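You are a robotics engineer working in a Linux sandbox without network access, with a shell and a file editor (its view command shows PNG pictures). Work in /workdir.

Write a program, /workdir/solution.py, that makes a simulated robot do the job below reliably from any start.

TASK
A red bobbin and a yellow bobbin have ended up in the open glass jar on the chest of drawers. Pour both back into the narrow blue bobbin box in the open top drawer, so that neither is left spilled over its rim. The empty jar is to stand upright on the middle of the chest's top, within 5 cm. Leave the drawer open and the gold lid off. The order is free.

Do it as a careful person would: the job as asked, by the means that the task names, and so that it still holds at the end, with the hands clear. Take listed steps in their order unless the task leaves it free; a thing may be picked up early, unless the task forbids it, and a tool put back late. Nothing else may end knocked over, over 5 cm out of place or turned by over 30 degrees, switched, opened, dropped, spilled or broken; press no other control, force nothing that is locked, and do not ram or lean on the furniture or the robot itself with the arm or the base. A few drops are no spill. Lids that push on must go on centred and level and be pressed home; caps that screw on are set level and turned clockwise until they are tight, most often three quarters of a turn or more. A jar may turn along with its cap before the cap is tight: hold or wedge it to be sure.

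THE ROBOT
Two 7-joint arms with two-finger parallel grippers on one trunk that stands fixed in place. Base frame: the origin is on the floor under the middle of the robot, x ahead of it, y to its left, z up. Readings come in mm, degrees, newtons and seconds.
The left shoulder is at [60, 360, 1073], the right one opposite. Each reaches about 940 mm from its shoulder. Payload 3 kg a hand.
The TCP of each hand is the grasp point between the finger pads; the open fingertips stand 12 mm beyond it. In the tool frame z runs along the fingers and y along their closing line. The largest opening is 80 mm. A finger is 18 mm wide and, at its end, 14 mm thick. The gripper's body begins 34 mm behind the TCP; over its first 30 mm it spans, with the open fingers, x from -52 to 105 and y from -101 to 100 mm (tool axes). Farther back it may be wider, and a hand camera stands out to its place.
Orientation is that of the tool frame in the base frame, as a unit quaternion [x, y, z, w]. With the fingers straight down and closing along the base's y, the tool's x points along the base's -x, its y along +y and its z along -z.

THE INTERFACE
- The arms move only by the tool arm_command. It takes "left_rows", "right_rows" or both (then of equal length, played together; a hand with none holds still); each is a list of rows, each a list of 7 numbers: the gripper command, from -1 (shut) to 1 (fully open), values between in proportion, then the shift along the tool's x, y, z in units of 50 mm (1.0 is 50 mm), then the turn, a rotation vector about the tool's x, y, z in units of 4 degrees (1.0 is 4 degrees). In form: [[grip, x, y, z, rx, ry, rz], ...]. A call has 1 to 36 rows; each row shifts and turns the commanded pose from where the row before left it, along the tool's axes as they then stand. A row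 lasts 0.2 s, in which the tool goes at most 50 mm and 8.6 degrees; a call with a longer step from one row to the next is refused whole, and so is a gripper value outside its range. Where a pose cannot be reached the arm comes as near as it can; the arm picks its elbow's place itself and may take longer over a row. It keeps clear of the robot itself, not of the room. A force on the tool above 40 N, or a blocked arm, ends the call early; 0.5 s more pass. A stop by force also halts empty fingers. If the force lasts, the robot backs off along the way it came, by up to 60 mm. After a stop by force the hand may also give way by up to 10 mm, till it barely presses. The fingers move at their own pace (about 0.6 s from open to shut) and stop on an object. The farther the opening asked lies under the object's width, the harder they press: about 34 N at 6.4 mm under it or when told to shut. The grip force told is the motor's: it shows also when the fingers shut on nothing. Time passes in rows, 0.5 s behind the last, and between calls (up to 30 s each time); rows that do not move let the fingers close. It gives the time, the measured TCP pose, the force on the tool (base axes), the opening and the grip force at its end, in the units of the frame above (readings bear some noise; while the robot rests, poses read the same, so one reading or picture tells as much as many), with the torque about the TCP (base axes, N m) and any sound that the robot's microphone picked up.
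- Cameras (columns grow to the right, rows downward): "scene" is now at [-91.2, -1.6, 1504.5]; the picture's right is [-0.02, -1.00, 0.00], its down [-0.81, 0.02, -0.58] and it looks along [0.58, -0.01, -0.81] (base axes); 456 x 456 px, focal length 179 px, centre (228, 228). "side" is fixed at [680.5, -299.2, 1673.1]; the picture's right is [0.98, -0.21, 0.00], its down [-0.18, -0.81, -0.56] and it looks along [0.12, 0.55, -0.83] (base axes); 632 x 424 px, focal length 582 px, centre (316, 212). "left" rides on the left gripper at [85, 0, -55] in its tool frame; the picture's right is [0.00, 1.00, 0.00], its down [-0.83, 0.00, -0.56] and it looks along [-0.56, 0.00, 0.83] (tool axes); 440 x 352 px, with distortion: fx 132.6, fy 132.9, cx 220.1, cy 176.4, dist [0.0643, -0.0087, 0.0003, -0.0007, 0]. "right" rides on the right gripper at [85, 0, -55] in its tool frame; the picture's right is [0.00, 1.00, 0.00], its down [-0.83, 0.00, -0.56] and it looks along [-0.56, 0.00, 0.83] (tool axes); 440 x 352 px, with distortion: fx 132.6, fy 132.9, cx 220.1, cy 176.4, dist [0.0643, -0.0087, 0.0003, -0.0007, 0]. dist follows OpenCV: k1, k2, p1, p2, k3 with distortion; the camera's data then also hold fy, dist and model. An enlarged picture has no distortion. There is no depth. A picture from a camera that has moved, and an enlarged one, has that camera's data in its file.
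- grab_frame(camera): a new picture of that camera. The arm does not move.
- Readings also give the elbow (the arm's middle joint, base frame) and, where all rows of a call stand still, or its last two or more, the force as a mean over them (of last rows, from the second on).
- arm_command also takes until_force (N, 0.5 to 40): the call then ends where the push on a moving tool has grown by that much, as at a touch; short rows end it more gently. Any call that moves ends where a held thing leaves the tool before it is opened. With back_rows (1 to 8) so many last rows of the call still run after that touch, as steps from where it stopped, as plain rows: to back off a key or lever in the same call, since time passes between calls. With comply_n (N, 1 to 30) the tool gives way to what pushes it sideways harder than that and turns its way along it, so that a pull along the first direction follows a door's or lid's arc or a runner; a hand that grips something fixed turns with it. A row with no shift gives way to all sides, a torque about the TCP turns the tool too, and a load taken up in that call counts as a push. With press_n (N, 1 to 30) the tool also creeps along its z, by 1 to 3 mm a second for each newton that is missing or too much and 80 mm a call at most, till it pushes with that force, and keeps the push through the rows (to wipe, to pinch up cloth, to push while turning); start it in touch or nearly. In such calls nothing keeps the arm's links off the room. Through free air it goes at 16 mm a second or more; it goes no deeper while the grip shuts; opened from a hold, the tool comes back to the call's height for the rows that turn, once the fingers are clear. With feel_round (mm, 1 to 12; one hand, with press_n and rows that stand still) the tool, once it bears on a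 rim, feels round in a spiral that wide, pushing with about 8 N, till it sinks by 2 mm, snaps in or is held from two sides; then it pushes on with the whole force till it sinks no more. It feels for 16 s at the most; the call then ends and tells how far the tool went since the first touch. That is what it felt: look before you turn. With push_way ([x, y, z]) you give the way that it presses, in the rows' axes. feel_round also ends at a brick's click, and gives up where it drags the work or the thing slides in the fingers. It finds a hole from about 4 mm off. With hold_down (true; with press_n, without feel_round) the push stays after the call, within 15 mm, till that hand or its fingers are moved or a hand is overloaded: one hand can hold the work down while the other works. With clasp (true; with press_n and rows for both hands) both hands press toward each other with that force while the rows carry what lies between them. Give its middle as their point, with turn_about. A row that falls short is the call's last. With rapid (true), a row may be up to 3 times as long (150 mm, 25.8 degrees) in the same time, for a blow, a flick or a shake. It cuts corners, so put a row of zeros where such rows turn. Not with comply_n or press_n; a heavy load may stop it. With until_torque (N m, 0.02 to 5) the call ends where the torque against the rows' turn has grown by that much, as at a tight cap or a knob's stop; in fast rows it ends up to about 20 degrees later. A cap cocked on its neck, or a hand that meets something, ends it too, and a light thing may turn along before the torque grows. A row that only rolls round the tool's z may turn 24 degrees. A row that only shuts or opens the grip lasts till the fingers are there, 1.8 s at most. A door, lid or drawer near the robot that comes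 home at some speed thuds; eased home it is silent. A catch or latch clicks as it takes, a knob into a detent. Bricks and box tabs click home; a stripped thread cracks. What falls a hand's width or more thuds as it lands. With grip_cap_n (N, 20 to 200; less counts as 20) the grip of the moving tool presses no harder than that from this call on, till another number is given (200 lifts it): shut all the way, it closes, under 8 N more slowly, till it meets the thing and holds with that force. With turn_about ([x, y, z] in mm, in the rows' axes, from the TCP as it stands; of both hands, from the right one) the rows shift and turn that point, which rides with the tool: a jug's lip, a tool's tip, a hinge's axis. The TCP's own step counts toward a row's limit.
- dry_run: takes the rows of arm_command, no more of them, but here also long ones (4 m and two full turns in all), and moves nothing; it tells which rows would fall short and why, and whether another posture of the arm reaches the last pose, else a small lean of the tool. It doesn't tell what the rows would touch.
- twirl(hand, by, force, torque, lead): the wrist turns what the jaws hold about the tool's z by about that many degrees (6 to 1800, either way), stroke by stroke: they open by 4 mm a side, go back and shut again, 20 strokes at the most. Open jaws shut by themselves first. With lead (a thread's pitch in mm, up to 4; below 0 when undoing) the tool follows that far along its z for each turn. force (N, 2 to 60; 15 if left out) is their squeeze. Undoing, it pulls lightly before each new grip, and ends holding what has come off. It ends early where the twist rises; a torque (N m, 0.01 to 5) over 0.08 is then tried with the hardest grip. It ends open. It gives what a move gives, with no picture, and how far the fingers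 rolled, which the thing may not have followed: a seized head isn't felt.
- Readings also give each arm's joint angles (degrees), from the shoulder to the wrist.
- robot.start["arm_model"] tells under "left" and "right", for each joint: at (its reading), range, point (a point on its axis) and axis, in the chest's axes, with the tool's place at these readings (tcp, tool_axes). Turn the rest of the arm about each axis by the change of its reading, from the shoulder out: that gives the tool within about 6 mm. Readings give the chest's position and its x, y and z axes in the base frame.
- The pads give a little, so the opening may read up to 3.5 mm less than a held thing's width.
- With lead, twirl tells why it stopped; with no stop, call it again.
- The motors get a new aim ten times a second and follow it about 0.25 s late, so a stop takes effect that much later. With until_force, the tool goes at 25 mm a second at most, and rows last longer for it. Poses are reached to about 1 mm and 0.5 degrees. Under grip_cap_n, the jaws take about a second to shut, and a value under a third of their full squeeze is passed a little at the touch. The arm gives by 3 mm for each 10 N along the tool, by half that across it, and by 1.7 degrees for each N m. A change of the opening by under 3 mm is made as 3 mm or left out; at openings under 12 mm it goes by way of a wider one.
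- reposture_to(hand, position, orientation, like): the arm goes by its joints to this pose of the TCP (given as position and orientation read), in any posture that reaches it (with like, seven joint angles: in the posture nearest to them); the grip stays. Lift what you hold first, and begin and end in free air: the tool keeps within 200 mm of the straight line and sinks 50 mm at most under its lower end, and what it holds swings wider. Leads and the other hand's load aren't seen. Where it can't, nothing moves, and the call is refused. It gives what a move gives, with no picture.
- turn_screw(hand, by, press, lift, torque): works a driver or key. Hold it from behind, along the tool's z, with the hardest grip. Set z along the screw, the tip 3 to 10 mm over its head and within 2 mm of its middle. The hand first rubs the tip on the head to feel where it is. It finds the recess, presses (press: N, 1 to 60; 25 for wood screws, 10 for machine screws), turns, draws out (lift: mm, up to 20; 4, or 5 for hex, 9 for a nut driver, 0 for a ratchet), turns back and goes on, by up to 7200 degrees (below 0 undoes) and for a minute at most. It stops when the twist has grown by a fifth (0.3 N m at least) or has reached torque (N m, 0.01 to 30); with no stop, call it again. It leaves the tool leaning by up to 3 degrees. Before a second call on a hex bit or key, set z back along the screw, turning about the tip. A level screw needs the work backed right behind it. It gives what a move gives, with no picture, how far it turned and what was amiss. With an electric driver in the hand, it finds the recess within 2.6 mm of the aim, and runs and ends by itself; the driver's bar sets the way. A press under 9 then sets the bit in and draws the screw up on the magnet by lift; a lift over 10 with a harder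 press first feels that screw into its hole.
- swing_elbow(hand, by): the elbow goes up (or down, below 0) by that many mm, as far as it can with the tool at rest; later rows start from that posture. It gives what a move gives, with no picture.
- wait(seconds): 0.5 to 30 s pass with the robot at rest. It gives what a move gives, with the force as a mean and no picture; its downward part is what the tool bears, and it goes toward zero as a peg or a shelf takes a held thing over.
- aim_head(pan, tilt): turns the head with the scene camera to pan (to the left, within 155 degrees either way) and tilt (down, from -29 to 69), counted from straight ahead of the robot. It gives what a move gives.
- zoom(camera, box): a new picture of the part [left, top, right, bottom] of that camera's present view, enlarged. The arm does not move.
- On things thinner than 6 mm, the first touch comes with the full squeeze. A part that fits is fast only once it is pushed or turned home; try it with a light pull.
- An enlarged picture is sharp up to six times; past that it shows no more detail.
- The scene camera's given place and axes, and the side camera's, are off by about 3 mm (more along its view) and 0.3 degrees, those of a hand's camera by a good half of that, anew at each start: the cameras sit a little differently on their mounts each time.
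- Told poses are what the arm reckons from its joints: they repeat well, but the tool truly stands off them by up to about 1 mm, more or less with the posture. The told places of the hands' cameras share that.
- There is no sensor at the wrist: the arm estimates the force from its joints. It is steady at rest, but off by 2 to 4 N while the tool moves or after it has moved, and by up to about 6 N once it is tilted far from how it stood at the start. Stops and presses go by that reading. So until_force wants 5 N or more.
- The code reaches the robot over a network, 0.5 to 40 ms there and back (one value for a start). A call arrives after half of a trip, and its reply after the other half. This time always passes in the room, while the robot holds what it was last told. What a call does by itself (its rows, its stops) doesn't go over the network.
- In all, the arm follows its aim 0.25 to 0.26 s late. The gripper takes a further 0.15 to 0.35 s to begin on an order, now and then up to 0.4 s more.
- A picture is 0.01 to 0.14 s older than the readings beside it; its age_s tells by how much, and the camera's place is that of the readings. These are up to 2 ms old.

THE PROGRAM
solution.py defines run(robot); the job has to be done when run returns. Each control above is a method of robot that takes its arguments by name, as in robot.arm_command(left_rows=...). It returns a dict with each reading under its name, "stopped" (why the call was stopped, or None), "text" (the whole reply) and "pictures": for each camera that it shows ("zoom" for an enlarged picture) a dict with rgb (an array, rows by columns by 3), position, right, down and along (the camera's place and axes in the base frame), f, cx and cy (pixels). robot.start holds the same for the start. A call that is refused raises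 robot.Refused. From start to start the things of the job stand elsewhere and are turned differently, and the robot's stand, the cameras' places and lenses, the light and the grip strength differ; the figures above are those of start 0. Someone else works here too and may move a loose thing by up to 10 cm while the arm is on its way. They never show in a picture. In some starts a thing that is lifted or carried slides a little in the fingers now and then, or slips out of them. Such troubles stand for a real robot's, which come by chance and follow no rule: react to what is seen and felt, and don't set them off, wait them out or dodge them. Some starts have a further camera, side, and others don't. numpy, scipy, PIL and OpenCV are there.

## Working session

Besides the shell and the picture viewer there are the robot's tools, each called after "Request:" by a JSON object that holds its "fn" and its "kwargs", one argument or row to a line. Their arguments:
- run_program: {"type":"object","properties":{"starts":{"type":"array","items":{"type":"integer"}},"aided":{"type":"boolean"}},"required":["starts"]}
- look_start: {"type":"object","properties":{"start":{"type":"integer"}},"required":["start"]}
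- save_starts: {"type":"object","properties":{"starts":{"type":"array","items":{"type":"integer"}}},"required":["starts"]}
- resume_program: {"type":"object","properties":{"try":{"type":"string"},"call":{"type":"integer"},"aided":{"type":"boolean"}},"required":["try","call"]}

Start 0 reads:
time: 0.0
left_position: [444.8, 396.1, 1161.8]
left_orientation: [0.0, 1.0, 0.0, 0.0]
left_force: [0.0, 0.0, 0.0]
left_torque: [0.0, 0.0, 0.0]
left_opening: 80.0
left_finger_force: 0.0
left_joint angles: [-2.2, -31.4, -2.6, 135.9, -1.4, 75.5, -4.1]
left_elbow: [-34.0, 359.8, 1385.9]
right_position: [532.1, -114.9, 1161.4]
right_orientation: [0.0, 1.0, 0.0, 0.0]
right_force: [0.0, 0.0, 0.0]
right_torque: [0.0, 0.0, 0.0]
right_opening: 80.0
right_finger_force: 0.1
right_joint angles: [21.8, -5.5, 5.4, 111.6, 0.5, 73.9, 27.1]
right_elbow: [104.9, -334.0, 1395.0]
chest position: [0.0, 0.2, 1072.8]
chest axes: [[1.0, -0.0002, 0.0], [0.0002, 1.0, 0.0], [0.0, 0.0, 1.0]]
head pan, tilt: [-1.3, 54.3]
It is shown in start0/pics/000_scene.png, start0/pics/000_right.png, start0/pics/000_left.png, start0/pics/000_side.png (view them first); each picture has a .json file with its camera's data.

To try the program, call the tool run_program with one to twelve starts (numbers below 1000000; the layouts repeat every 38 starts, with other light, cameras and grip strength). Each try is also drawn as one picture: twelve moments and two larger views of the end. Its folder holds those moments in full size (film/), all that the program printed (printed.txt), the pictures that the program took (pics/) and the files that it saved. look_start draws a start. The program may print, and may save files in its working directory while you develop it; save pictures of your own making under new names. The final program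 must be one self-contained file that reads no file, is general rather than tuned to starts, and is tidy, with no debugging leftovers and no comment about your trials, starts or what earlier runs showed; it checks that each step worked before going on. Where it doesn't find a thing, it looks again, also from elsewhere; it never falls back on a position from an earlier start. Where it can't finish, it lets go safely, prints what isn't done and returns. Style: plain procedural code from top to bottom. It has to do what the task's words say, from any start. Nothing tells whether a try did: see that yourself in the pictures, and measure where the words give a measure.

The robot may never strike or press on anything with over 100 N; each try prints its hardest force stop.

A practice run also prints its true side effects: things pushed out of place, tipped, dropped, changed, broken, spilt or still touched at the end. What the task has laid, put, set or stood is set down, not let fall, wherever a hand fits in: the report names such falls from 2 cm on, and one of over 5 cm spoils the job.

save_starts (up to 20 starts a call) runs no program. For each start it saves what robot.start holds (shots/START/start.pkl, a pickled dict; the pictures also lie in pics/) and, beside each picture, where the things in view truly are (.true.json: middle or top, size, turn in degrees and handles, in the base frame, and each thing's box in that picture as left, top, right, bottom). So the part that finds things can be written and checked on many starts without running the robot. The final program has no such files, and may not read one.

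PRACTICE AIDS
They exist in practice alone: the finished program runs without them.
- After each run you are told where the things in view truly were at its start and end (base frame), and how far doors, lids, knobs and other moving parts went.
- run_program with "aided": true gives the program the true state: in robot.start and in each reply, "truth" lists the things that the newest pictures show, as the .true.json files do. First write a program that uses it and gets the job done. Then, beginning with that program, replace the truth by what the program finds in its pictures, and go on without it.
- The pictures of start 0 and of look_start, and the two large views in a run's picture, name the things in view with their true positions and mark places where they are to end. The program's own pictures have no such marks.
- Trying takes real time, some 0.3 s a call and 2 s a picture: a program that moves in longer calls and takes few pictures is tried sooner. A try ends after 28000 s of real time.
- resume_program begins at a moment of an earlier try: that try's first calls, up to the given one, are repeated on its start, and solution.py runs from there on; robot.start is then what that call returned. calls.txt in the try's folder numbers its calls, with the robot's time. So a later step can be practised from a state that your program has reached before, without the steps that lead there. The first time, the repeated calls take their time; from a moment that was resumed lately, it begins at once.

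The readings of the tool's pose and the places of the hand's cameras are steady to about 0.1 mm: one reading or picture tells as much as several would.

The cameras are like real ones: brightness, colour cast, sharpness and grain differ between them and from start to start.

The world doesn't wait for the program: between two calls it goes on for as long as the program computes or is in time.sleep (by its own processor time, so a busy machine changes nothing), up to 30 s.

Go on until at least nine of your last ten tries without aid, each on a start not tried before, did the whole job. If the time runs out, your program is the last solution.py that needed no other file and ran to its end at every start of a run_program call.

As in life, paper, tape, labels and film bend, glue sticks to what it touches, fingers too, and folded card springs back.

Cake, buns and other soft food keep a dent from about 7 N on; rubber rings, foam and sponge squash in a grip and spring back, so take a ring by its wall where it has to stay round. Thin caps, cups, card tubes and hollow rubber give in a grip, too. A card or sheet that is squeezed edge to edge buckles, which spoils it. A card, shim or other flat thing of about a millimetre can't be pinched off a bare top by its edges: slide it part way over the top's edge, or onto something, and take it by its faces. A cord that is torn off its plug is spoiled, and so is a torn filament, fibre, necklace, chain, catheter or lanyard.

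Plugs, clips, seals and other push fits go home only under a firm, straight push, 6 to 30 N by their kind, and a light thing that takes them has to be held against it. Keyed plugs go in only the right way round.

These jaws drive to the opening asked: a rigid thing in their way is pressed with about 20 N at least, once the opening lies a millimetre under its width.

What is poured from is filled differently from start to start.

```bash
cd /workdir; ls -laR . | head -50; for f in start0/pics/*.json; do echo $f; cat $f; echo; done; nproc; free -g; python3 -c "import numpy, scipy, cv2, PIL; print(numpy.__version__, scipy.__version__, cv2.__version__, PIL.__version__)"; python3 --version; pip list 2>/dev/null
```

```text
.:
total 16
drwxr-xr-x  4 agent agent 4096 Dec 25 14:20 .
drwxr-xr-x 22 root  root  4096 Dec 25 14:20 ..
drwxr-xr-x  2 agent agent 4096 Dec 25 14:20 pics
drwxr-xr-x  3 agent agent 4096 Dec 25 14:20 start0

./pics:
total 8
drwxr-xr-x 2 agent agent 4096 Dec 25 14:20 .
drwxr-xr-x 4 agent agent 4096 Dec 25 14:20 ..

./start0:
total 12
drwxr-xr-x 3 agent agent 4096 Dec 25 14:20 .
drwxr-xr-x 4 agent agent 4096 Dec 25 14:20 ..
drwxr-xr-x 2 agent agent 4096 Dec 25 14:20 pics

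./start0/pics:
total 1028
drwxr-xr-x 2 agent agent   4096 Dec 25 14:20 .
drwxr-xr-x 3 agent agent   4096 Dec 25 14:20 ..
-rw-r--r-- 1 agent agent    271 Jan  1  1970 000_left.json
-rw-r--r-- 1 agent agent 182607 Jan  1  1970 000_left.png
-rw-r--r-- 1 agent agent    272 Jan  1  1970 000_right.json
-rw-r--r-- 1 agent agent 171534 Jan  1  1970 000_right.png
-rw-r--r-- 1 agent agent    195 Jan  1  1970 000_scene.json
-rw-r--r-- 1 agent agent 301792 Jan  1  1970 000_scene.png
-rw-r--r-- 1 agent agent    195 Jan  1  1970 000_side.json
-rw-r--r-- 1 agent agent 367827 Jan  1  1970 000_side.png
start0/pics/000_left.json
{"position": [359.6, 395.6, 1217.4], "right": [0.0003, 1.0, 0.001], "down": [0.8266, -0.0007, 0.5629], "along": [0.5629, 0.0007, -0.8266], "f": 132.6, "cx": 220.1, "cy": 176.4, "fy": 132.9, "dist": [0.0643, -0.0087, 0.0003, -0.0007, 0], "model": "radial", "age_s": 0.027}
start0/pics/000_right.json
{"position": [446.5, -114.7, 1216.7], "right": [0.0004, 1.0, 0.0009], "down": [0.8259, -0.0008, 0.5637], "along": [0.5637, 0.0005, -0.8259], "f": 132.6, "cx": 220.1, "cy": 176.4, "fy": 132.9, "dist": [0.0643, -0.0087, 0.0003, -0.0007, 0], "model": "radial", "age_s": 0.04}
start0/pics/000_scene.json
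{"position": [-91.2, -1.6, 1504.5], "right": [-0.0228, -0.9997, 0.0], "down": [-0.8115, 0.0185, -0.584], "along": [0.5838, -0.0133, -0.8118], "f": 179.1, "cx": 228.0, "cy": 228.0, "age_s": 0.044}
start0/pics/000_side.json
{"position": [680.5, -299.2, 1673.1], "right": [0.977, -0.2134, 0.0], "down": [-0.1766, -0.8088, -0.5609], "along": [0.1197, 0.548, -0.8279], "f": 582.5, "cx": 316.0, "cy": 212.0, "age_s": 0.031}
2
               total        used        free      shared  buff/cache   available
Mem:               3           0           3           0           0           3
Swap:              0           0           0
2.3.5 1.16.1 4.12.0 12.3.0
Python 3.13.15
```

View /workdir/start0/pics/000_scene.png

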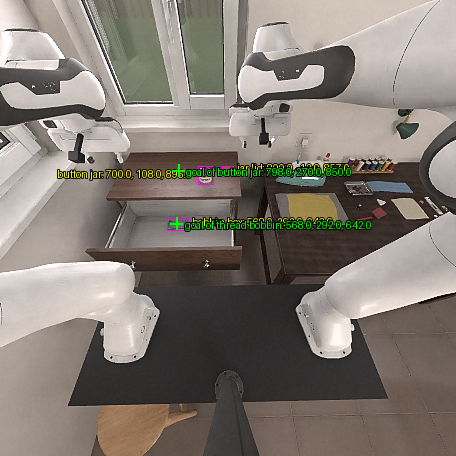

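View /workdir/start0/pics/000_right.png

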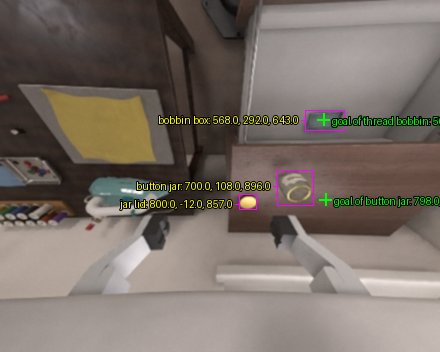

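View /workdir/start0/pics/000_left.png

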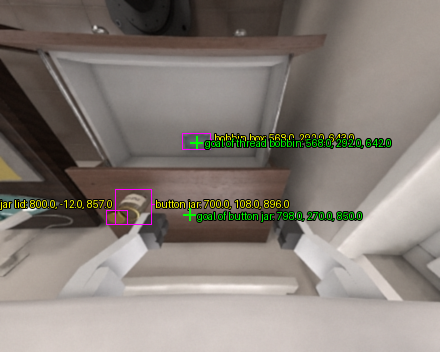

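View /workdir/start0/pics/000_side.png

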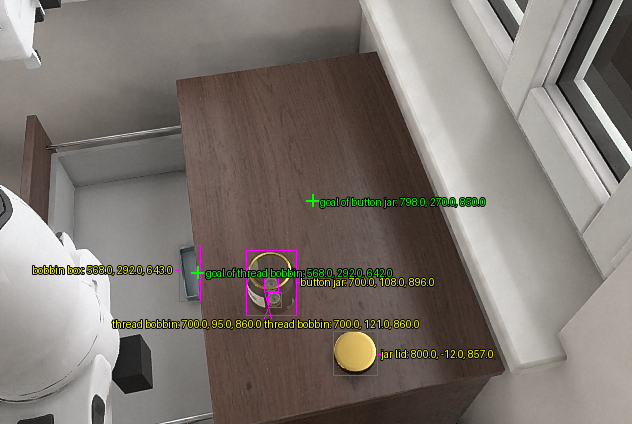

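Request:
{"fn": "save_starts", "kwargs": {
  "starts": [0,1,2,3,4,5,6,7,8,9,10,11,12,13,14,15,16,17,18,19]
}}

```text
shots/0: start.pkl, pics/000_scene.true.json, pics/000_right.true.json, pics/000_left.true.json, pics/000_side.true.json
shots/1: start.pkl, pics/000_scene.true.json, pics/000_right.true.json, pics/000_left.true.json, pics/000_side.true.json
shots/2: start.pkl, pics/000_scene.true.json, pics/000_right.true.json, pics/000_left.true.json, pics/000_side.true.json
shots/3: start.pkl, pics/000_scene.true.json, pics/000_right.true.json, pics/000_left.true.json, pics/000_side.true.json
shots/4: start.pkl, pics/000_scene.true.json, pics/000_right.true.json, pics/000_left.true.json, pics/000_side.true.json
shots/5: start.pkl, pics/000_scene.true.json, pics/000_right.true.json, pics/000_left.true.json, pics/000_side.true.json
shots/6: start.pkl, pics/000_scene.true.json, pics/000_right.true.json, pics/000_left.true.json, pics/000_side.true.json
shots/7: start.pkl, pics/000_scene.true.json, pics/000_right.true.json, pics/000_left.true.json, pics/000_side.true.json
shots/8: start.pkl, pics/000_scene.true.json, pics/000_right.true.json, pics/000_left.true.json, pics/000_side.true.json
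shots/9: start.pkl, pics/000_scene.true.json, pics/000_right.true.json, pics/000_left.true.json, pics/000_side.true.json
shots/10: start.pkl, pics/000_scene.true.json, pics/000_right.true.json, pics/000_left.true.json, pics/000_side.true.json
shots/11: start.pkl, pics/000_scene.true.json, pics/000_right.true.json, pics/000_left.true.json, pics/000_side.true.json
shots/12: start.pkl, pics/000_scene.true.json, pics/000_right.true.json, pics/000_left.true.json, pics/000_side.true.json
shots/13: start.pkl, pics/000_scene.true.json, pics/000_right.true.json, pics/000_left.true.json, pics/000_side.true.json
shots/14: start.pkl, pics/000_scene.true.json, pics/000_right.true.json, pics/000_left.true.json, pics/000_side.true.json
shots/15: start.pkl, pics/000_scene.true.json, pics/000_right.true.json, pics/000_left.true.json, pics/000_side.true.json
shots/16: start.pkl, pics/000_scene.true.json, pics/000_right.true.json, pics/000_left.true.json, pics/000_side.true.json
shots/17: start.pkl, pics/000_scene.true.json, pics/000_right.true.json, pics/000_left.true.json, pics/000_side.true.json
shots/18: start.pkl, pics/000_scene.true.json, pics/000_right.true.json, pics/000_left.true.json, pics/000_side.true.json
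shots/19: start.pkl, pics/000_scene.true.json, pics/000_right.true.json, pics/000_left.true.json, pics/000_side.true.json
```

```bash
cd /workdir; ls -R shots/0; for f in shots/0/pics/*.true.json; do echo $f; cat $f; echo; done; python3 -c "
import pickle
d=pickle.load(open('shots/0/start.pkl','rb'))
for k,v in d.items():
    if k=='pictures':
        for c,p in v.items(): print(c,{a:(b if a!='rgb' else b.shape) for a,b in p.items()})
    else: print(k, ':', v)
"
```

```text
shots/0:
pics
start.pkl

shots/0/pics:
000_left.json
000_left.png
000_left.true.json
000_right.json
000_right.png
000_right.true.json
000_scene.json
000_scene.png
000_scene.true.json
000_side.json
000_side.png
000_side.true.json
shots/0/pics/000_left.true.json
{"time_s": 0.0, "things": [{"name": "button jar", "centre": [700.0, 108.0, 896.0], "size": [72.0, 72.0, 93.0], "yaw": -90.0, "tilt": 0, "foot_top_z": [850.0, 943.0], "box": [115, 189, 151, 224]}, {"name": "bobbin box", "top": [568.0, 292.0, 638.0], "size": [106.0, 54.0], "yaw": 93.0}, {"name": "cloth chest top", "top": [798.0, 270.0, 850.0], "size": [688.0, 408.0], "yaw": -90.0}, {"name": "thread bobbin", "centre": [700.0, 121.0, 860.0], "size": [20.0, 20.0, 12.0], "yaw": -90.0, "tilt": 0, "foot_top_z": [854.0, 865.0]}, {"name": "bobbin box", "centre": [568.0, 292.0, 643.0], "size": [115.0, 62.0, 16.0], "yaw": 93.0, "tilt": 0, "foot_top_z": [635.0, 651.0], "box": [182, 133, 210, 149]}, {"name": "thread bobbin", "centre": [700.0, 95.0, 860.0], "size": [20.0, 20.0, 12.0], "yaw": -90.0, "tilt": 0, "foot_top_z": [854.0, 865.0]}, {"name": "jar lid", "centre": [800.0, -12.0, 857.0], "size": [61.0, 61.0, 15.0], "yaw": -90.0, "tilt": 0, "foot_top_z": [850.0, 865.0], "box": [106, 210, 127, 224]}]}
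shots/0/pics/000_right.true.json
{"time_s": 0.0, "things": [{"name": "button jar", "centre": [700.0, 108.0, 896.0], "size": [72.0, 72.0, 93.0], "yaw": -90.0, "tilt": 0, "foot_top_z": [850.0, 943.0], "box": [277, 170, 313, 205]}, {"name": "bobbin box", "top": [568.0, 292.0, 638.0], "size": [106.0, 54.0], "yaw": 93.0}, {"name": "cloth chest top", "top": [798.0, 270.0, 850.0], "size": [688.0, 408.0], "yaw": -90.0}, {"name": "thread bobbin", "centre": [700.0, 121.0, 860.0], "size": [20.0, 20.0, 12.0], "yaw": -90.0, "tilt": 0, "foot_top_z": [854.0, 865.0]}, {"name": "bobbin box", "centre": [568.0, 292.0, 643.0], "size": [115.0, 62.0, 16.0], "yaw": 93.0, "tilt": 0, "foot_top_z": [635.0, 651.0], "box": [305, 110, 344, 130]}, {"name": "thread bobbin", "centre": [700.0, 95.0, 860.0], "size": [20.0, 20.0, 12.0], "yaw": -90.0, "tilt": 0, "foot_top_z": [854.0, 865.0]}, {"name": "jar lid", "centre": [800.0, -12.0, 857.0], "size": [61.0, 61.0, 15.0], "yaw": -90.0, "tilt": 0, "foot_top_z": [850.0, 865.0], "box": [239, 194, 256, 209]}]}
shots/0/pics/000_scene.true.json
{"time_s": 0.0, "things": [{"name": "button jar", "centre": [700.0, 108.0, 896.0], "size": [72.0, 72.0, 93.0], "yaw": -90.0, "tilt": 0, "foot_top_z": [850.0, 943.0], "box": [198, 166, 213, 184]}, {"name": "bobbin box", "top": [568.0, 292.0, 638.0], "size": [106.0, 54.0], "yaw": 93.0}, {"name": "cloth chest top", "top": [798.0, 270.0, 850.0], "size": [688.0, 408.0], "yaw": -90.0}, {"name": "thread bobbin", "centre": [700.0, 121.0, 860.0], "size": [20.0, 20.0, 12.0], "yaw": -90.0, "tilt": 0, "foot_top_z": [854.0, 865.0]}, {"name": "bobbin box", "centre": [568.0, 292.0, 643.0], "size": [115.0, 62.0, 16.0], "yaw": 93.0, "tilt": 0, "foot_top_z": [635.0, 651.0], "box": [167, 219, 188, 230]}, {"name": "thread bobbin", "centre":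 [700.0, 95.0, 860.0], "size": [20.0, 20.0, 12.0], "yaw": -90.0, "tilt": 0, "foot_top_z": [854.0, 865.0]}, {"name": "jar lid", "centre": [800.0, -12.0, 857.0], "size": [61.0, 61.0, 15.0], "yaw": -90.0, "tilt": 0, "foot_top_z": [850.0, 865.0], "box": [222, 166, 233, 174]}]}
shots/0/pics/000_side.true.json
{"time_s": 0.0, "things": [{"name": "button jar", "centre": [700.0, 108.0, 896.0], "size": [72.0, 72.0, 93.0], "yaw": -90.0, "tilt": 0, "foot_top_z": [850.0, 943.0], "box": [246, 250, 296, 315]}, {"name": "bobbin box", "top": [568.0, 292.0, 638.0], "size": [106.0, 54.0], "yaw": 93.0}, {"name": "cloth chest top", "top": [798.0, 270.0, 850.0], "size": [688.0, 408.0], "yaw": -90.0}, {"name": "thread bobbin", "centre": [700.0, 121.0, 860.0], "size": [20.0, 20.0, 12.0], "yaw": -90.0, "tilt": 0, "foot_top_z": [854.0, 865.0], "box": [264, 277, 278, 291]}, {"name": "bobbin box", "centre": [568.0, 292.0, 643.0], "size": [115.0, 62.0, 16.0], "yaw": 93.0, "tilt": 0, "foot_top_z": [635.0, 651.0], "box": [179, 245, 200, 301]}, {"name": "thread bobbin", "centre": [700.0, 95.0, 860.0], "size": [20.0, 20.0, 12.0], "yaw": -90.0, "tilt": 0, "foot_top_z": [854.0, 865.0], "box": [268, 292, 281, 307]}, {"name": "jar lid", "centre": [800.0, -12.0, 857.0], "size": [61.0, 61.0, 15.0], "yaw": -90.0, "tilt": 0, "foot_top_z": [850.0, 865.0], "box": [333, 331, 377, 375]}]}
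stopped : None
text : time: 0.0
left_position: [444.8, 396.1, 1161.8]
left_orientation: [0.0, 1.0, 0.0, 0.0]
left_force: [0.0, 0.0, 0.0]
left_torque: [0.0, 0.0, 0.0]
left_opening: 80.0
left_finger_force: 0.0
left_joint angles: [-2.2, -31.4, -2.6, 135.9, -1.4, 75.5, -4.1]
left_elbow: [-34.0, 359.8, 1385.9]
right_position: [532.1, -114.9, 1161.4]
right_orientation: [0.0, 1.0, 0.0, 0.0]
right_force: [0.0, 0.0, 0.0]
right_torque: [0.0, 0.0, 0.0]
right_opening: 80.0
right_finger_force: 0.1
right_joint angles: [21.8, -5.5, 5.4, 111.6, 0.5, 73.9, 27.1]
right_elbow: [104.9, -334.0, 1395.0]
chest position: [0.0, 0.2, 1072.8]
chest axes: [[1.0, -0.0002, 0.0], [0.0002, 1.0, 0.0], [0.0, 0.0, 1.0]]
head pan, tilt: [-1.3, 54.3]
time : 0.0
left_position : [444.8, 396.1, 1161.8]
left_orientation : [0.0, 1.0, 0.0, 0.0]
left_force : [0.0, 0.0, 0.0]
left_torque : [0.0, 0.0, 0.0]
left_opening : 80.0
left_finger_force : 0.0
left_joint angles : [-2.2, -31.4, -2.6, 135.9, -1.4, 75.5, -4.1]
left_elbow : [-34.0, 359.8, 1385.9]
right_position : [532.1, -114.9, 1161.4]
right_orientation : [0.0, 1.0, 0.0, 0.0]
right_force : [0.0, 0.0, 0.0]
right_torque : [0.0, 0.0, 0.0]
right_opening : 80.0
right_finger_force : 0.1
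right_joint angles : [21.8, -5.5, 5.4, 111.6, 0.5, 73.9, 27.1]
right_elbow : [104.9, -334.0, 1395.0]
chest position : [0.0, 0.2, 1072.8]
chest axes : [[1.0, -0.0002, 0.0], [0.0002, 1.0, 0.0], [0.0, 0.0, 1.0]]
head pan, tilt : [-1.3, 54.3]
scene {'position': array([ -91.2,   -1.6, 1504.5]), 'right': array([-0.0228, -0.9997,  0.    ]), 'down': array([-0.8115,  0.0185, -0.584 ]), 'along': array([ 0.5838, -0.0133, -0.8118]), 'f': 179.1, 'cx': 228.0, 'cy': 228.0, 'age_s': 0.044, 'rgb': (456, 456, 3)}
right {'position': array([ 446.5, -114.7, 1216.7]), 'right': array([4.e-04, 1.e+00, 9.e-04]), 'down': array([ 8.259e-01, -8.000e-04,  5.637e-01]), 'along': array([ 5.637e-01,  5.000e-04, -8.259e-01]), 'f': 132.6, 'cx': 220.1, 'cy': 176.4, 'fy': 132.9, 'dist': array([ 0.0643, -0.0087,  0.0003, -0.0007,  0.    ]), 'model': 'radial', 'age_s': 0.04, 'rgb': (352, 440, 3)}
left {'position': array([ 359.6,  395.6, 1217.4]), 'right': array([3.e-04, 1.e+00, 1.e-03]), 'down': array([ 8.266e-01, -7.000e-04,  5.629e-01]), 'along': array([ 5.629e-01,  7.000e-04, -8.266e-01]), 'f': 132.6, 'cx': 220.1, 'cy': 176.4, 'fy': 132.9, 'dist': array([ 0.0643, -0.0087,  0.0003, -0.0007,  0.    ]), 'model': 'radial', 'age_s': 0.027, 'rgb': (352, 440, 3)}
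side {'position': array([ 680.5, -299.2, 1673.1]), 'right': array([ 0.977 , -0.2134,  0.    ]), 'down': array([-0.1766, -0.8088, -0.5609]), 'along': array([ 0.1197,  0.548 , -0.8279]), 'f': 582.5, 'cx': 316.0, 'cy': 212.0, 'age_s': 0.031, 'rgb': (424, 632, 3)}
arm_model : {'left': {'at': [-2.16, -31.37, -2.64, 135.92, -1.42, 75.45, -4.07], 'range': [[-164.0, 164.0], [-99.0, 99.0], [-164.0, 164.0], [6.0, 174.0], [-164.0, 164.0], [-33.0, 179.0], [-209.0, 119.0]], 'point': [[60.0, 360.0, 0.0], [60.0, 360.0, 0.0], [-104.4, 353.8, 269.8], [-34.2, 360.3, 312.7], [357.0, 390.1, 295.9], [357.0, 390.1, 295.9], [444.8, 396.3, 188.9]], 'axis': [[0.0, 0.0, -1.0], [-0.0377, 0.9993, 0.0], [0.5202, 0.0196, -0.8538], [-0.0771, 0.9967, -0.024], [-0.9654, -0.0686, 0.2517], [-0.0709, 0.9975, -0.0001], [0.0004, 0.0001, 1.0]], 'slides': [False, False, False, False, False, False, False], 'tcp': [444.7, 396.3, 88.8], 'tool_axes': [[-1.0, 0.0002, 0.0004], [0.0002, 1.0, -0.0001], [-0.0004, -0.0001, -1.0]]}, 'right': {'at': [21.83, -5.52, 5.4, 111.58, 0.52, 73.89, 27.08], 'range': [[-164.0, 164.0], [-99.0, 99.0], [-164.0, 164.0], [6.0, 174.0], [-164.0, 164.0], [-33.0, 179.0], [-209.0, 119.0]], 'point': [[60.0, -360.0, 0.0], [60.0, -360.0, 0.0], [31.8, -371.3, 314.5], [104.8, -333.7, 322.4], [453.4, -154.8, 295.4], [453.4, -154.8, 295.4], [531.8, -114.8, 188.4]], 'axis': [[0.0, 0.0, 1.0], [-0.3719, 0.9283, 0.0], [-0.0893, -0.0358, 0.9954], [-0.4571, 0.8894, -0.0091], [0.8558, 0.437, -0.2769], [-0.4549, 0.8905, -0.0003], [0.0007, 0.0, -1.0]], 'slides': [False, False, False, False, False, False, False], 'tcp': [531.9, -114.8, 88.4], 'tool_axes': [[-1.0, 0.0003, -0.0007], [0.0003, 1.0, 0.0], [0.0007, 0.0, -1.0]]}}
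```

Request:
{"fn": "save_starts", "kwargs": {
  "starts": [20,21,22,23,24,25,26,27,28,29,30,31,32,33,34,35,36,37]
}}

```text
shots/20: start.pkl, pics/000_scene.true.json, pics/000_right.true.json, pics/000_left.true.json, pics/000_side.true.json
shots/21: start.pkl, pics/000_scene.true.json, pics/000_right.true.json, pics/000_left.true.json, pics/000_side.true.json
shots/22: start.pkl, pics/000_scene.true.json, pics/000_right.true.json, pics/000_left.true.json, pics/000_side.true.json
shots/23: start.pkl, pics/000_scene.true.json, pics/000_right.true.json, pics/000_left.true.json, pics/000_side.true.json
shots/24: start.pkl, pics/000_scene.true.json, pics/000_right.true.json, pics/000_left.true.json, pics/000_side.true.json
shots/25: start.pkl, pics/000_scene.true.json, pics/000_right.true.json, pics/000_left.true.json, pics/000_side.true.json
shots/26: start.pkl, pics/000_scene.true.json, pics/000_right.true.json, pics/000_left.true.json, pics/000_side.true.json
shots/27: start.pkl, pics/000_scene.true.json, pics/000_right.true.json, pics/000_left.true.json, pics/000_side.true.json
shots/28: start.pkl, pics/000_scene.true.json, pics/000_right.true.json, pics/000_left.true.json, pics/000_side.true.json
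shots/29: start.pkl, pics/000_scene.true.json, pics/000_right.true.json, pics/000_left.true.json, pics/000_side.true.json
shots/30: start.pkl, pics/000_scene.true.json, pics/000_right.true.json, pics/000_left.true.json, pics/000_side.true.json
shots/31: start.pkl, pics/000_scene.true.json, pics/000_right.true.json, pics/000_left.true.json, pics/000_side.true.json
shots/32: start.pkl, pics/000_scene.true.json, pics/000_right.true.json, pics/000_left.true.json, pics/000_side.true.json
shots/33: start.pkl, pics/000_scene.true.json, pics/000_right.true.json, pics/000_left.true.json, pics/000_side.true.json
shots/34: start.pkl, pics/000_scene.true.json, pics/000_right.true.json, pics/000_left.true.json, pics/000_side.true.json
shots/35: start.pkl, pics/000_scene.true.json, pics/000_right.true.json, pics/000_left.true.json, pics/000_side.true.json
shots/36: start.pkl, pics/000_scene.true.json, pics/000_right.true.json, pics/000_left.true.json, pics/000_side.true.json
shots/37: start.pkl, pics/000_scene.true.json, pics/000_right.true.json, pics/000_left.true.json, pics/000_side.true.json
```

```bash
cd /workdir; cat > tab.py <<'E'
import json,pickle,glob,os,numpy as np
for s in sorted(int(x) for x in os.listdir('shots')):
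    d=pickle.load(open(f'shots/{s}/start.pkl','rb'))
    th={}
    bob=[]
    for f in glob.glob(f'shots/{s}/pics/*.true.json'):
        t=json.load(open(f))['things']
        b=[x for x in t if x['name']=='thread bobbin']
        if len(b)>len(bob): bob=b
        for x in t:
            th[x['name']+('_t' if 'top' in x else '')]=x
    j=th['button jar'];b=th['bobbin box'];c=th['cloth chest top_t'];l=th.get('jar lid',{'centre':None})
    print(s,'jar',j['centre'],j['size'],j['yaw'],'box',b['centre'],b['size'],b['yaw'],'top',c['top'],c['size'],c['yaw'],'lid',l['centre'],len(bob),'side' in d['pictures'], [k for k in th if k not in('button jar','bobbin box','cloth chest top_t','jar lid','thread bobbin','bobbin box_t')])
    print('     L',d['left_position'],'R',d['right_position'],d['chest position'],d['head pan, tilt'],{k:(p['rgb'].shape[:2],p['f']) for k,p in d['pictures'].items()})
E
python3 tab.py
```

```text
0 jar [700.0, 108.0, 896.0] [72.0, 72.0, 93.0] -90.0 box [568.0, 292.0, 643.0] [115.0, 62.0, 16.0] 93.0 top [798.0, 270.0, 850.0] [688.0, 408.0] -90.0 lid [800.0, -12.0, 857.0] 2 True []
     L [444.8, 396.1, 1161.8] R [532.1, -114.9, 1161.4] [0.0, 0.2, 1072.8] [-1.3, 54.3] {'scene': ((456, 456), 179.1), 'right': ((352, 440), 132.6), 'left': ((352, 440), 132.6), 'side': ((424, 632), 582.5)}
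1 jar [750.0, 77.0, 896.0] [72.0, 72.0, 93.0] -90.0 box [552.0, 359.0, 643.0] [115.0, 62.0, 16.0] -158.0 top [848.0, 270.0, 850.0] [688.0, 408.0] -90.0 lid [850.0, -43.0, 857.0] 2 True []
     L [493.7, 427.4, 1153.7] R [539.8, -121.2, 1159.6] [-0.0, -0.0, 1072.9] [14.2, 42.9] {'scene': ((456, 456), 222.0), 'right': ((352, 440), 132.6), 'left': ((352, 440), 132.6), 'side': ((424, 632), 582.5)}
2 jar [700.0, 112.0, 896.0] [72.0, 72.0, 93.0] -90.0 box [503.0, 370.0, 643.0] [115.0, 62.0, 16.0] 23.0 top [798.0, 270.0, 850.0] [688.0, 408.0] -90.0 lid [800.0, -8.0, 857.0] 2 True []
     L [546.1, 395.3, 1163.4] R [546.6, -33.0, 1224.4] [0.1, 0.1, 1072.9] [16.3, 46.4] {'scene': ((456, 456), 180.0), 'right': ((352, 440), 132.6), 'left': ((352, 440), 132.6), 'side': ((424, 632), 541.9)}
3 jar [700.0, 82.0, 896.0] [72.0, 72.0, 93.0] -90.0 box [500.0, 356.0, 643.0] [115.0, 62.0, 16.0] 129.0 top [798.0, 270.0, 850.0] [688.0, 408.0] -90.0 lid [800.0, -38.0, 857.0] 2 True []
     L [411.6, 356.9, 1227.8] R [530.2, -102.4, 1139.1] [0.1, -0.0, 1072.9] [5.6, 46.5] {'scene': ((456, 456), 193.6), 'right': ((352, 440), 132.6), 'left': ((352, 440), 132.6), 'side': ((424, 632), 540.7)}
4 jar [750.0, 118.0, 896.0] [72.0, 72.0, 93.0] -90.0 box [557.0, 351.0, 643.0] [115.0, 62.0, 16.0] -84.0 top [848.0, 270.0, 850.0] [688.0, 408.0] -90.0 lid None 2 True []
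     L [525.7, 425.4, 1167.8] R [484.9, -12.3, 1148.4] [0.1, 0.1, 1072.9] [14.8, 51.5] {'scene': ((456, 456), 181.2), 'right': ((352, 440), 132.6), 'left': ((352, 440), 132.6), 'side': ((424, 632), 469.1)}
5 jar [767.0, 150.0, 896.0] [72.0, 72.0, 93.0] -90.0 box [545.0, 418.0, 643.0] [115.0, 62.0, 16.0] -52.0 top [898.0, 270.0, 850.0] [688.0, 408.0] -90.0 lid None 2 True []
     L [478.6, 378.4, 1128.7] R [484.7, -25.7, 1218.9] [-0.1, -0.0, 1072.9] [12.0, 40.7] {'scene': ((456, 456), 191.3), 'right': ((352, 440), 132.6), 'left': ((352, 440), 132.6), 'side': ((424, 632), 538.1)}
6 jar [780.0, 150.0, 896.0] [72.0, 72.0, 93.0] -90.0 box [561.0, 287.0, 643.0] [115.0, 62.0, 16.0] 7.0 top [848.0, 270.0, 850.0] [688.0, 408.0] -90.0 lid [880.0, 30.0, 857.0] 2 True []
     L [398.8, 356.1, 1151.1] R [538.4, -82.1, 1119.7] [0.0, 0.1, 1073.0] [13.4, 52.6] {'scene': ((456, 456), 180.7), 'right': ((352, 440), 132.6), 'left': ((352, 440), 132.6), 'side': ((424, 632), 582.5)}
7 jar [743.0, 150.0, 896.0] [72.0, 72.0, 93.0] -90.0 box [609.0, 290.0, 643.0] [115.0, 62.0, 16.0] 161.0 top [898.0, 270.0, 850.0] [688.0, 408.0] -90.0 lid [843.0, 30.0, 857.0] 2 True []
     L [423.2, 355.7, 1220.2] R [606.7, -47.1, 1166.4] [-0.1, 0.0, 1073.2] [8.9, 39.0] {'scene': ((456, 456), 187.4), 'right': ((352, 440), 132.6), 'left': ((352, 440), 132.6), 'side': ((424, 632), 582.5)}
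8 jar [618.0, 150.0, 896.0] [72.0, 72.0, 93.0] -90.0 box [502.0, 377.0, 643.0] [115.0, 62.0, 16.0] 117.0 top [798.0, 270.0, 850.0] [688.0, 408.0] -90.0 lid [718.0, 30.0, 857.0] 2 True []
     L [479.4, 403.4, 1220.1] R [624.2, -68.5, 1158.3] [0.0, -0.2, 1073.0] [19.1, 37.4] {'scene': ((456, 456), 210.0), 'right': ((352, 440), 132.6), 'left': ((352, 440), 132.6), 'side': ((424, 632), 582.5)}
9 jar [717.0, 150.0, 896.0] [72.0, 72.0, 93.0] -90.0 box [535.0, 333.0, 643.0] [115.0, 62.0, 16.0] 62.0 top [848.0, 270.0, 850.0] [688.0, 408.0] -90.0 lid [817.0, 30.0, 857.0] 2 True ['second window sash']
     L [487.0, 502.2, 1224.2] R [641.0, -101.7, 1136.8] [-0.1, -0.1, 1072.9] [11.5, 38.2] {'scene': ((456, 456), 224.1), 'right': ((352, 440), 132.6), 'left': ((352, 440), 132.6), 'side': ((424, 632), 555.2)}
10 jar [809.0, 150.0, 896.0] [72.0, 72.0, 93.0] -90.0 box [716.0, 319.0, 643.0] [115.0, 62.0, 16.0] 1.0 top [948.0, 270.0, 850.0] [688.0, 408.0] -90.0 lid None 2 True []
     L [482.7, 317.5, 1225.2] R [554.5, -62.5, 1154.9] [0.1, 0.0, 1072.9] [7.0, 36.4] {'scene': ((456, 456), 182.2), 'right': ((352, 440), 132.6), 'left': ((352, 440), 132.6), 'side': ((424, 632), 582.5)}
11 jar [700.0, 112.0, 896.0] [72.0, 72.0, 93.0] -90.0 box [467.0, 373.0, 643.0] [115.0, 62.0, 16.0] -64.0 top [798.0, 270.0, 850.0] [688.0, 408.0] -90.0 lid [800.0, -8.0, 857.0] 2 True []
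     L [435.7, 390.6, 1215.6] R [632.0, -43.9, 1159.2] [-0.1, -0.1, 1073.1] [9.1, 51.0] {'scene': ((456, 456), 174.5), 'right': ((352, 440), 132.6), 'left': ((352, 440), 132.6), 'side': ((424, 632), 565.5)}
12 jar [619.0, 200.0, 896.0] [72.0, 72.0, 93.0] -90.0 box [463.0, 430.0, 643.0] [115.0, 62.0, 16.0] 64.0 top [798.0, 320.0, 850.0] [688.0, 408.0] -90.0 lid [719.0, 80.0, 857.0] 1 True []
     L [415.5, 408.9, 1199.6] R [484.2, 35.8, 1188.6] [0.0, 0.2, 1073.0] [12.7, 48.8] {'scene': ((456, 456), 179.8), 'right': ((352, 440), 132.6), 'left': ((352, 440), 132.6), 'side': ((424, 632), 445.0)}
13 jar [750.0, 69.0, 896.0] [72.0, 72.0, 93.0] -90.0 box [500.0, 309.0, 643.0] [115.0, 62.0, 16.0] -120.0 top [848.0, 270.0, 850.0] [688.0, 408.0] -90.0 lid [850.0, -51.0, 857.0] 2 True []
     L [507.2, 344.9, 1206.5] R [530.4, -46.6, 1165.7] [-0.1, -0.1, 1073.2] [24.7, 36.3] {'scene': ((456, 456), 175.9), 'right': ((352, 440), 132.6), 'left': ((352, 440), 132.6), 'side': ((424, 632), 502.1)}
14 jar [700.0, 120.0, 896.0] [72.0, 72.0, 93.0] -90.0 box [470.0, 436.0, 643.0] [115.0, 62.0, 16.0] -53.0 top [798.0, 270.0, 850.0] [688.0, 408.0] -90.0 lid [800.0, 0.0, 857.0] 2 True []
     L [356.7, 394.3, 1180.7] R [613.5, -86.3, 1168.5] [-0.0, -0.0, 1073.0] [12.8, 50.9] {'scene': ((456, 456), 235.1), 'right': ((352, 440), 132.6), 'left': ((352, 440), 132.6), 'side': ((424, 632), 582.5)}
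15 jar [700.0, 64.0, 896.0] [72.0, 72.0, 93.0] -90.0 box [496.0, 360.0, 643.0] [115.0, 62.0, 16.0] -89.0 top [798.0, 270.0, 850.0] [688.0, 408.0] -90.0 lid [800.0, -56.0, 857.0] 2 True []
     L [529.5, 437.6, 1153.9] R [540.4, -119.7, 1188.2] [0.0, 0.3, 1073.0] [19.6, 40.0] {'scene': ((456, 456), 176.1), 'right': ((352, 440), 132.6), 'left': ((352, 440), 132.6), 'side': ((424, 632), 582.5)}
16 jar [718.0, 150.0, 896.0] [72.0, 72.0, 93.0] -90.0 box [541.0, 285.0, 643.0] [115.0, 62.0, 16.0] 42.0 top [848.0, 270.0, 850.0] [688.0, 408.0] -90.0 lid None 2 True []
     L [501.8, 481.4, 1167.8] R [482.8, -48.6, 1189.9] [0.0, -0.1, 1072.9] [8.6, 54.4] {'scene': ((456, 456), 170.5), 'right': ((352, 440), 132.6), 'left': ((352, 440), 132.6), 'side': ((424, 632), 582.5)}
17 jar [684.0, 200.0, 896.0] [72.0, 72.0, 93.0] -90.0 box [518.0, 411.0, 643.0] [115.0, 62.0, 16.0] 93.0 top [848.0, 320.0, 850.0] [688.0, 408.0] -90.0 lid [784.0, 80.0, 857.0] 2 True []
     L [429.3, 369.8, 1179.5] R [570.4, -27.9, 1157.1] [0.0, 0.1, 1073.0] [9.2, 44.8] {'scene': ((456, 456), 198.7), 'right': ((352, 440), 132.6), 'left': ((352, 440), 132.6), 'side': ((424, 632), 580.8)}
18 jar [750.0, 94.0, 896.0] [72.0, 72.0, 93.0] -90.0 box [566.0, 350.0, 643.0] [115.0, 62.0, 16.0] 82.0 top [848.0, 270.0, 850.0] [688.0, 408.0] -90.0 lid [850.0, -26.0, 857.0] 1 True []
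     L [537.7, 341.5, 1222.8] R [555.0, -81.0, 1119.2] [-0.1, -0.1, 1073.0] [8.2, 39.9] {'scene': ((456, 456), 194.4), 'right': ((352, 440), 132.6), 'left': ((352, 440), 132.6), 'side': ((424, 632), 582.5)}
19 jar [719.0, 150.0, 896.0] [72.0, 72.0, 93.0] -90.0 box [559.0, 431.0, 643.0] [115.0, 62.0, 16.0] -151.0 top [848.0, 270.0, 850.0] [688.0, 408.0] -90.0 lid [819.0, 30.0, 857.0] 2 True []
     L [393.3, 345.4, 1122.3] R [572.1, -87.6, 1121.2] [-0.0, 0.0, 1073.1] [17.4, 45.2] {'scene': ((456, 456), 204.8), 'right': ((352, 440), 132.6), 'left': ((352, 440), 132.6), 'side': ((424, 632), 516.6)}
20 jar [750.0, 66.0, 896.0] [72.0, 72.0, 93.0] -90.0 box [626.0, 333.0, 643.0] [115.0, 62.0, 16.0] 146.0 top [848.0, 270.0, 850.0] [688.0, 408.0] -90.0 lid [850.0, -54.0, 857.0] 1 True []
     L [530.6, 331.3, 1163.1] R [603.5, -132.4, 1226.2] [0.1, -0.1, 1073.1] [-0.1, 51.3] {'scene': ((456, 456), 183.1), 'right': ((352, 440), 132.6), 'left': ((352, 440), 132.6), 'side': ((424, 632), 582.5)}
21 jar [668.0, 150.0, 896.0] [72.0, 72.0, 93.0] -90.0 box [627.0, 335.0, 643.0] [115.0, 62.0, 16.0] 52.0 top [848.0, 270.0, 850.0] [688.0, 408.0] -90.0 lid [768.0, 30.0, 857.0] 2 True []
     L [467.2, 477.3, 1143.3] R [572.1, -70.6, 1201.0] [-0.0, 0.1, 1072.9] [-1.3, 40.4] {'scene': ((456, 456), 172.7), 'right': ((352, 440), 132.6), 'left': ((352, 440), 132.6), 'side': ((424, 632), 518.7)}
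22 jar [789.0, 150.0, 896.0] [72.0, 72.0, 93.0] -90.0 box [528.0, 363.0, 643.0] [115.0, 62.0, 16.0] 43.0 top [848.0, 270.0, 850.0] [688.0, 408.0] -90.0 lid None 2 True []
     L [510.4, 375.0, 1147.3] R [597.7, -35.2, 1218.0] [-0.1, -0.1, 1072.9] [10.9, 37.6] {'scene': ((456, 456), 211.5), 'right': ((352, 440), 132.6), 'left': ((352, 440), 132.6), 'side': ((424, 632), 582.5)}
23 jar [761.0, 150.0, 896.0] [72.0, 72.0, 93.0] -90.0 box [603.0, 405.0, 643.0] [115.0, 62.0, 16.0] 87.0 top [898.0, 270.0, 850.0] [688.0, 408.0] -90.0 lid None 2 True ['second window handle']
     L [428.9, 408.6, 1220.7] R [514.3, -27.4, 1185.7] [-0.1, -0.1, 1073.0] [21.1, 45.7] {'scene': ((456, 456), 212.6), 'right': ((352, 440), 132.6), 'left': ((352, 440), 132.6), 'side': ((424, 632), 441.6)}
24 jar [717.0, 150.0, 896.0] [72.0, 72.0, 93.0] -90.0 box [560.0, 419.0, 643.0] [115.0, 62.0, 16.0] -96.0 top [848.0, 270.0, 850.0] [688.0, 408.0] -90.0 lid None 2 True []
     L [415.8, 318.8, 1209.3] R [485.0, -18.2, 1214.5] [-0.0, -0.0, 1073.1] [10.3, 45.9] {'scene': ((456, 456), 221.4), 'right': ((352, 440), 132.6), 'left': ((352, 440), 132.6), 'side': ((424, 632), 439.8)}
25 jar [750.0, 71.0, 896.0] [72.0, 72.0, 93.0] -90.0 box [532.0, 389.0, 643.0] [115.0, 62.0, 16.0] 157.0 top [848.0, 270.0, 850.0] [688.0, 408.0] -90.0 lid None 2 True []
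     L [451.6, 364.4, 1150.4] R [553.2, -87.7, 1203.4] [0.0, 0.1, 1072.9] [15.3, 42.2] {'scene': ((456, 456), 189.0), 'right': ((352, 440), 132.6), 'left': ((352, 440), 132.6), 'side': ((424, 632), 582.5)}
26 jar [700.0, 134.0, 896.0] [72.0, 72.0, 93.0] -90.0 box [576.0, 344.0, 643.0] [115.0, 62.0, 16.0] -104.0 top [798.0, 320.0, 850.0] [688.0, 408.0] -90.0 lid None 2 True []
     L [422.6, 447.1, 1220.6] R [485.4, -1.4, 1224.7] [-0.1, 0.2, 1072.9] [8.2, 36.4] {'scene': ((456, 456), 225.0), 'right': ((352, 440), 132.6), 'left': ((352, 440), 132.6), 'side': ((424, 632), 582.5)}
27 jar [800.0, 95.0, 896.0] [72.0, 72.0, 93.0] -90.0 box [548.0, 366.0, 643.0] [115.0, 62.0, 16.0] -26.0 top [898.0, 270.0, 850.0] [688.0, 408.0] -90.0 lid None 2 True []
     L [383.5, 352.8, 1176.8] R [483.4, -44.9, 1226.5] [0.2, 0.2, 1072.9] [8.5, 39.0] {'scene': ((456, 456), 223.3), 'right': ((352, 440), 132.6), 'left': ((352, 440), 132.6), 'side': ((424, 632), 554.9)}
28 jar [640.0, 200.0, 896.0] [72.0, 72.0, 93.0] -90.0 box [443.0, 470.0, 643.0] [115.0, 62.0, 16.0] 25.0 top [798.0, 320.0, 850.0] [688.0, 408.0] -90.0 lid None 2 True ['creased cotton piece', 'pressing board', 'second window handle']
     L [367.3, 504.7, 1123.5] R [461.3, -483.3, 1175.5] [0.0, 0.0, 1072.9] [25.7, 34.4] {'scene': ((456, 456), 179.2), 'right': ((352, 440), 132.6), 'left': ((352, 440), 132.6), 'side': ((424, 632), 582.5)}
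29 jar [700.0, 142.0, 896.0] [72.0, 72.0, 93.0] -90.0 box [508.0, 353.0, 643.0] [115.0, 62.0, 16.0] -165.0 top [798.0, 320.0, 850.0] [688.0, 408.0] -90.0 lid [800.0, 22.0, 857.0] 2 True []
     L [416.8, 450.2, 1145.2] R [556.2, -52.4, 1225.3] [-0.1, -0.2, 1073.1] [24.8, 39.3] {'scene': ((456, 456), 219.2), 'right': ((352, 440), 132.6), 'left': ((352, 440), 132.6), 'side': ((424, 632), 549.8)}
30 jar [740.0, 150.0, 896.0] [72.0, 72.0, 93.0] -90.0 box [504.0, 304.0, 643.0] [115.0, 62.0, 16.0] -119.0 top [798.0, 270.0, 850.0] [688.0, 408.0] -90.0 lid None 2 True []
     L [404.7, 357.5, 1166.6] R [477.8, -84.6, 1192.7] [0.1, 0.1, 1073.0] [19.3, 37.9] {'scene': ((456, 456), 196.2), 'right': ((352, 440), 132.6), 'left': ((352, 440), 132.6), 'side': ((424, 632), 582.5)}
31 jar [700.0, 150.0, 896.0] [72.0, 72.0, 93.0] -90.0 box [552.0, 303.0, 643.0] [115.0, 62.0, 16.0] 126.0 top [848.0, 270.0, 850.0] [688.0, 408.0] -90.0 lid None 2 True []
     L [399.8, 335.3, 1134.3] R [485.1, -0.1, 1214.7] [0.1, -0.1, 1073.2] [15.8, 35.2] {'scene': ((456, 456), 182.1), 'right': ((352, 440), 132.6), 'left': ((352, 440), 132.6), 'side': ((424, 632), 582.5)}
32 jar [701.0, 200.0, 896.0] [72.0, 72.0, 93.0] -90.0 box [622.0, 382.0, 643.0] [115.0, 62.0, 16.0] -3.0 top [848.0, 320.0, 850.0] [688.0, 408.0] -90.0 lid None 1 True []
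     L [360.1, 416.3, 1204.8] R [484.9, 21.8, 1216.8] [-0.0, 0.0, 1073.1] [19.2, 46.6] {'scene': ((456, 456), 232.3), 'right': ((352, 440), 132.6), 'left': ((352, 440), 132.6), 'side': ((424, 632), 530.7)}
33 jar [800.0, 83.0, 896.0] [72.0, 72.0, 93.0] -90.0 box [642.0, 311.0, 643.0] [115.0, 62.0, 16.0] -102.0 top [898.0, 270.0, 850.0] [688.0, 408.0] -90.0 lid [900.0, -37.0, 857.0] 2 True []
     L [442.8, 373.1, 1154.9] R [632.7, -65.6, 1124.7] [-0.1, -0.1, 1073.1] [14.9, 33.5] {'scene': ((456, 456), 211.8), 'right': ((352, 440), 132.6), 'left': ((352, 440), 132.6), 'side': ((424, 632), 582.5)}
34 jar [700.0, 145.0, 896.0] [72.0, 72.0, 93.0] -90.0 box [454.0, 403.0, 643.0] [115.0, 62.0, 16.0] -71.0 top [798.0, 320.0, 850.0] [688.0, 408.0] -90.0 lid [800.0, 25.0, 857.0] 2 True ['top cloth chest drawer']
     L [370.3, 378.8, 1125.0] R [485.1, 2.8, 1173.4] [-0.1, -0.1, 1073.1] [15.2, 40.2] {'scene': ((456, 456), 234.0), 'right': ((352, 440), 132.6), 'left': ((352, 440), 132.6), 'side': ((424, 632), 582.5)}
35 jar [691.0, 150.0, 896.0] [72.0, 72.0, 93.0] -90.0 box [574.0, 329.0, 643.0] [115.0, 62.0, 16.0] -110.0 top [848.0, 270.0, 850.0] [688.0, 408.0] -90.0 lid [791.0, 30.0, 857.0] 1 True []
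     L [454.4, 380.8, 1138.6] R [485.1, -4.8, 1172.2] [-0.0, -0.0, 1073.1] [1.8, 34.8] {'scene': ((456, 456), 175.7), 'right': ((352, 440), 132.6), 'left': ((352, 440), 132.6), 'side': ((424, 632), 569.3)}
36 jar [800.0, 73.0, 896.0] [72.0, 72.0, 93.0] -90.0 box [645.0, 364.0, 643.0] [115.0, 62.0, 16.0] -121.0 top [898.0, 270.0, 850.0] [688.0, 408.0] -90.0 lid None 1 True []
     L [540.5, 351.9, 1228.8] R [557.7, -125.7, 1149.3] [0.1, -0.0, 1073.0] [9.0, 34.8] {'scene': ((456, 456), 211.3), 'right': ((352, 440), 132.6), 'left': ((352, 440), 132.6), 'side': ((424, 632), 582.5)}
37 jar [629.0, 150.0, 896.0] [72.0, 72.0, 93.0] -90.0 box [541.0, 296.0, 643.0] [115.0, 62.0, 16.0] 158.0 top [798.0, 270.0, 850.0] [688.0, 408.0] -90.0 lid [729.0, 30.0, 857.0] 2 True []
     L [405.0, 333.8, 1159.2] R [483.8, -31.2, 1210.0] [-0.0, 0.1, 1073.1] [10.3, 51.7] {'scene': ((456, 456), 220.4), 'right': ((352, 440), 132.6), 'left': ((352, 440), 132.6), 'side': ((424, 632), 582.5)}
```

```bash
cd /workdir; mkdir -p v; cat > mont.py <<'E'
import sys,cv2,numpy as np
def mont(files,cols,out,scale=1.0,labels=None):
    ims=[cv2.imread(f) if isinstance(f,str) else f for f in files]
    h=max(i.shape[0] for i in ims);w=max(i.shape[1] for i in ims)
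    rows=(len(ims)+cols-1)//cols
    M=np.zeros((rows*h,cols*w,3),np.uint8)
    for k,i in enumerate(ims):
        r,c=divmod(k,cols)
        M[r*h:r*h+i.shape[0],c*w:c*w+i.shape[1]]=i
        if labels: cv2.putText(M,str(labels[k]),(c*w+4,r*h+16),0,0.55,(0,255,255),2)
    if scale!=1: M=cv2.resize(M,None,fx=scale,fy=scale,interpolation=cv2.INTER_AREA if scale<1 else cv2.INTER_CUBIC)
    cv2.imwrite(out,M)
if __name__=='__main__':
    out=sys.argv[1];cols=int(sys.argv[2]);sc=float(sys.argv[3]);fs=sys.argv[4:]
    mont(fs,cols,out,sc,[f.split('/')[-1][:-4] for f in fs])
E
python3 -c "
from mont import *
S=[1,2,4,5,8,10,12,21,28]
mont([f'shots/{s}/pics/000_side.png' for s in S],3,'v/side.png',1,S)
S=[1,2,4,5,8,10,12,21,28,14,26,32]
mont([f'shots/{s}/pics/000_left.png' for s in S],4,'v/left.png',1,S)
mont([f'shots/{s}/pics/000_scene.png' for s in S],4,'v/scene.png',1,S)
"
```

```text
(no output)
```

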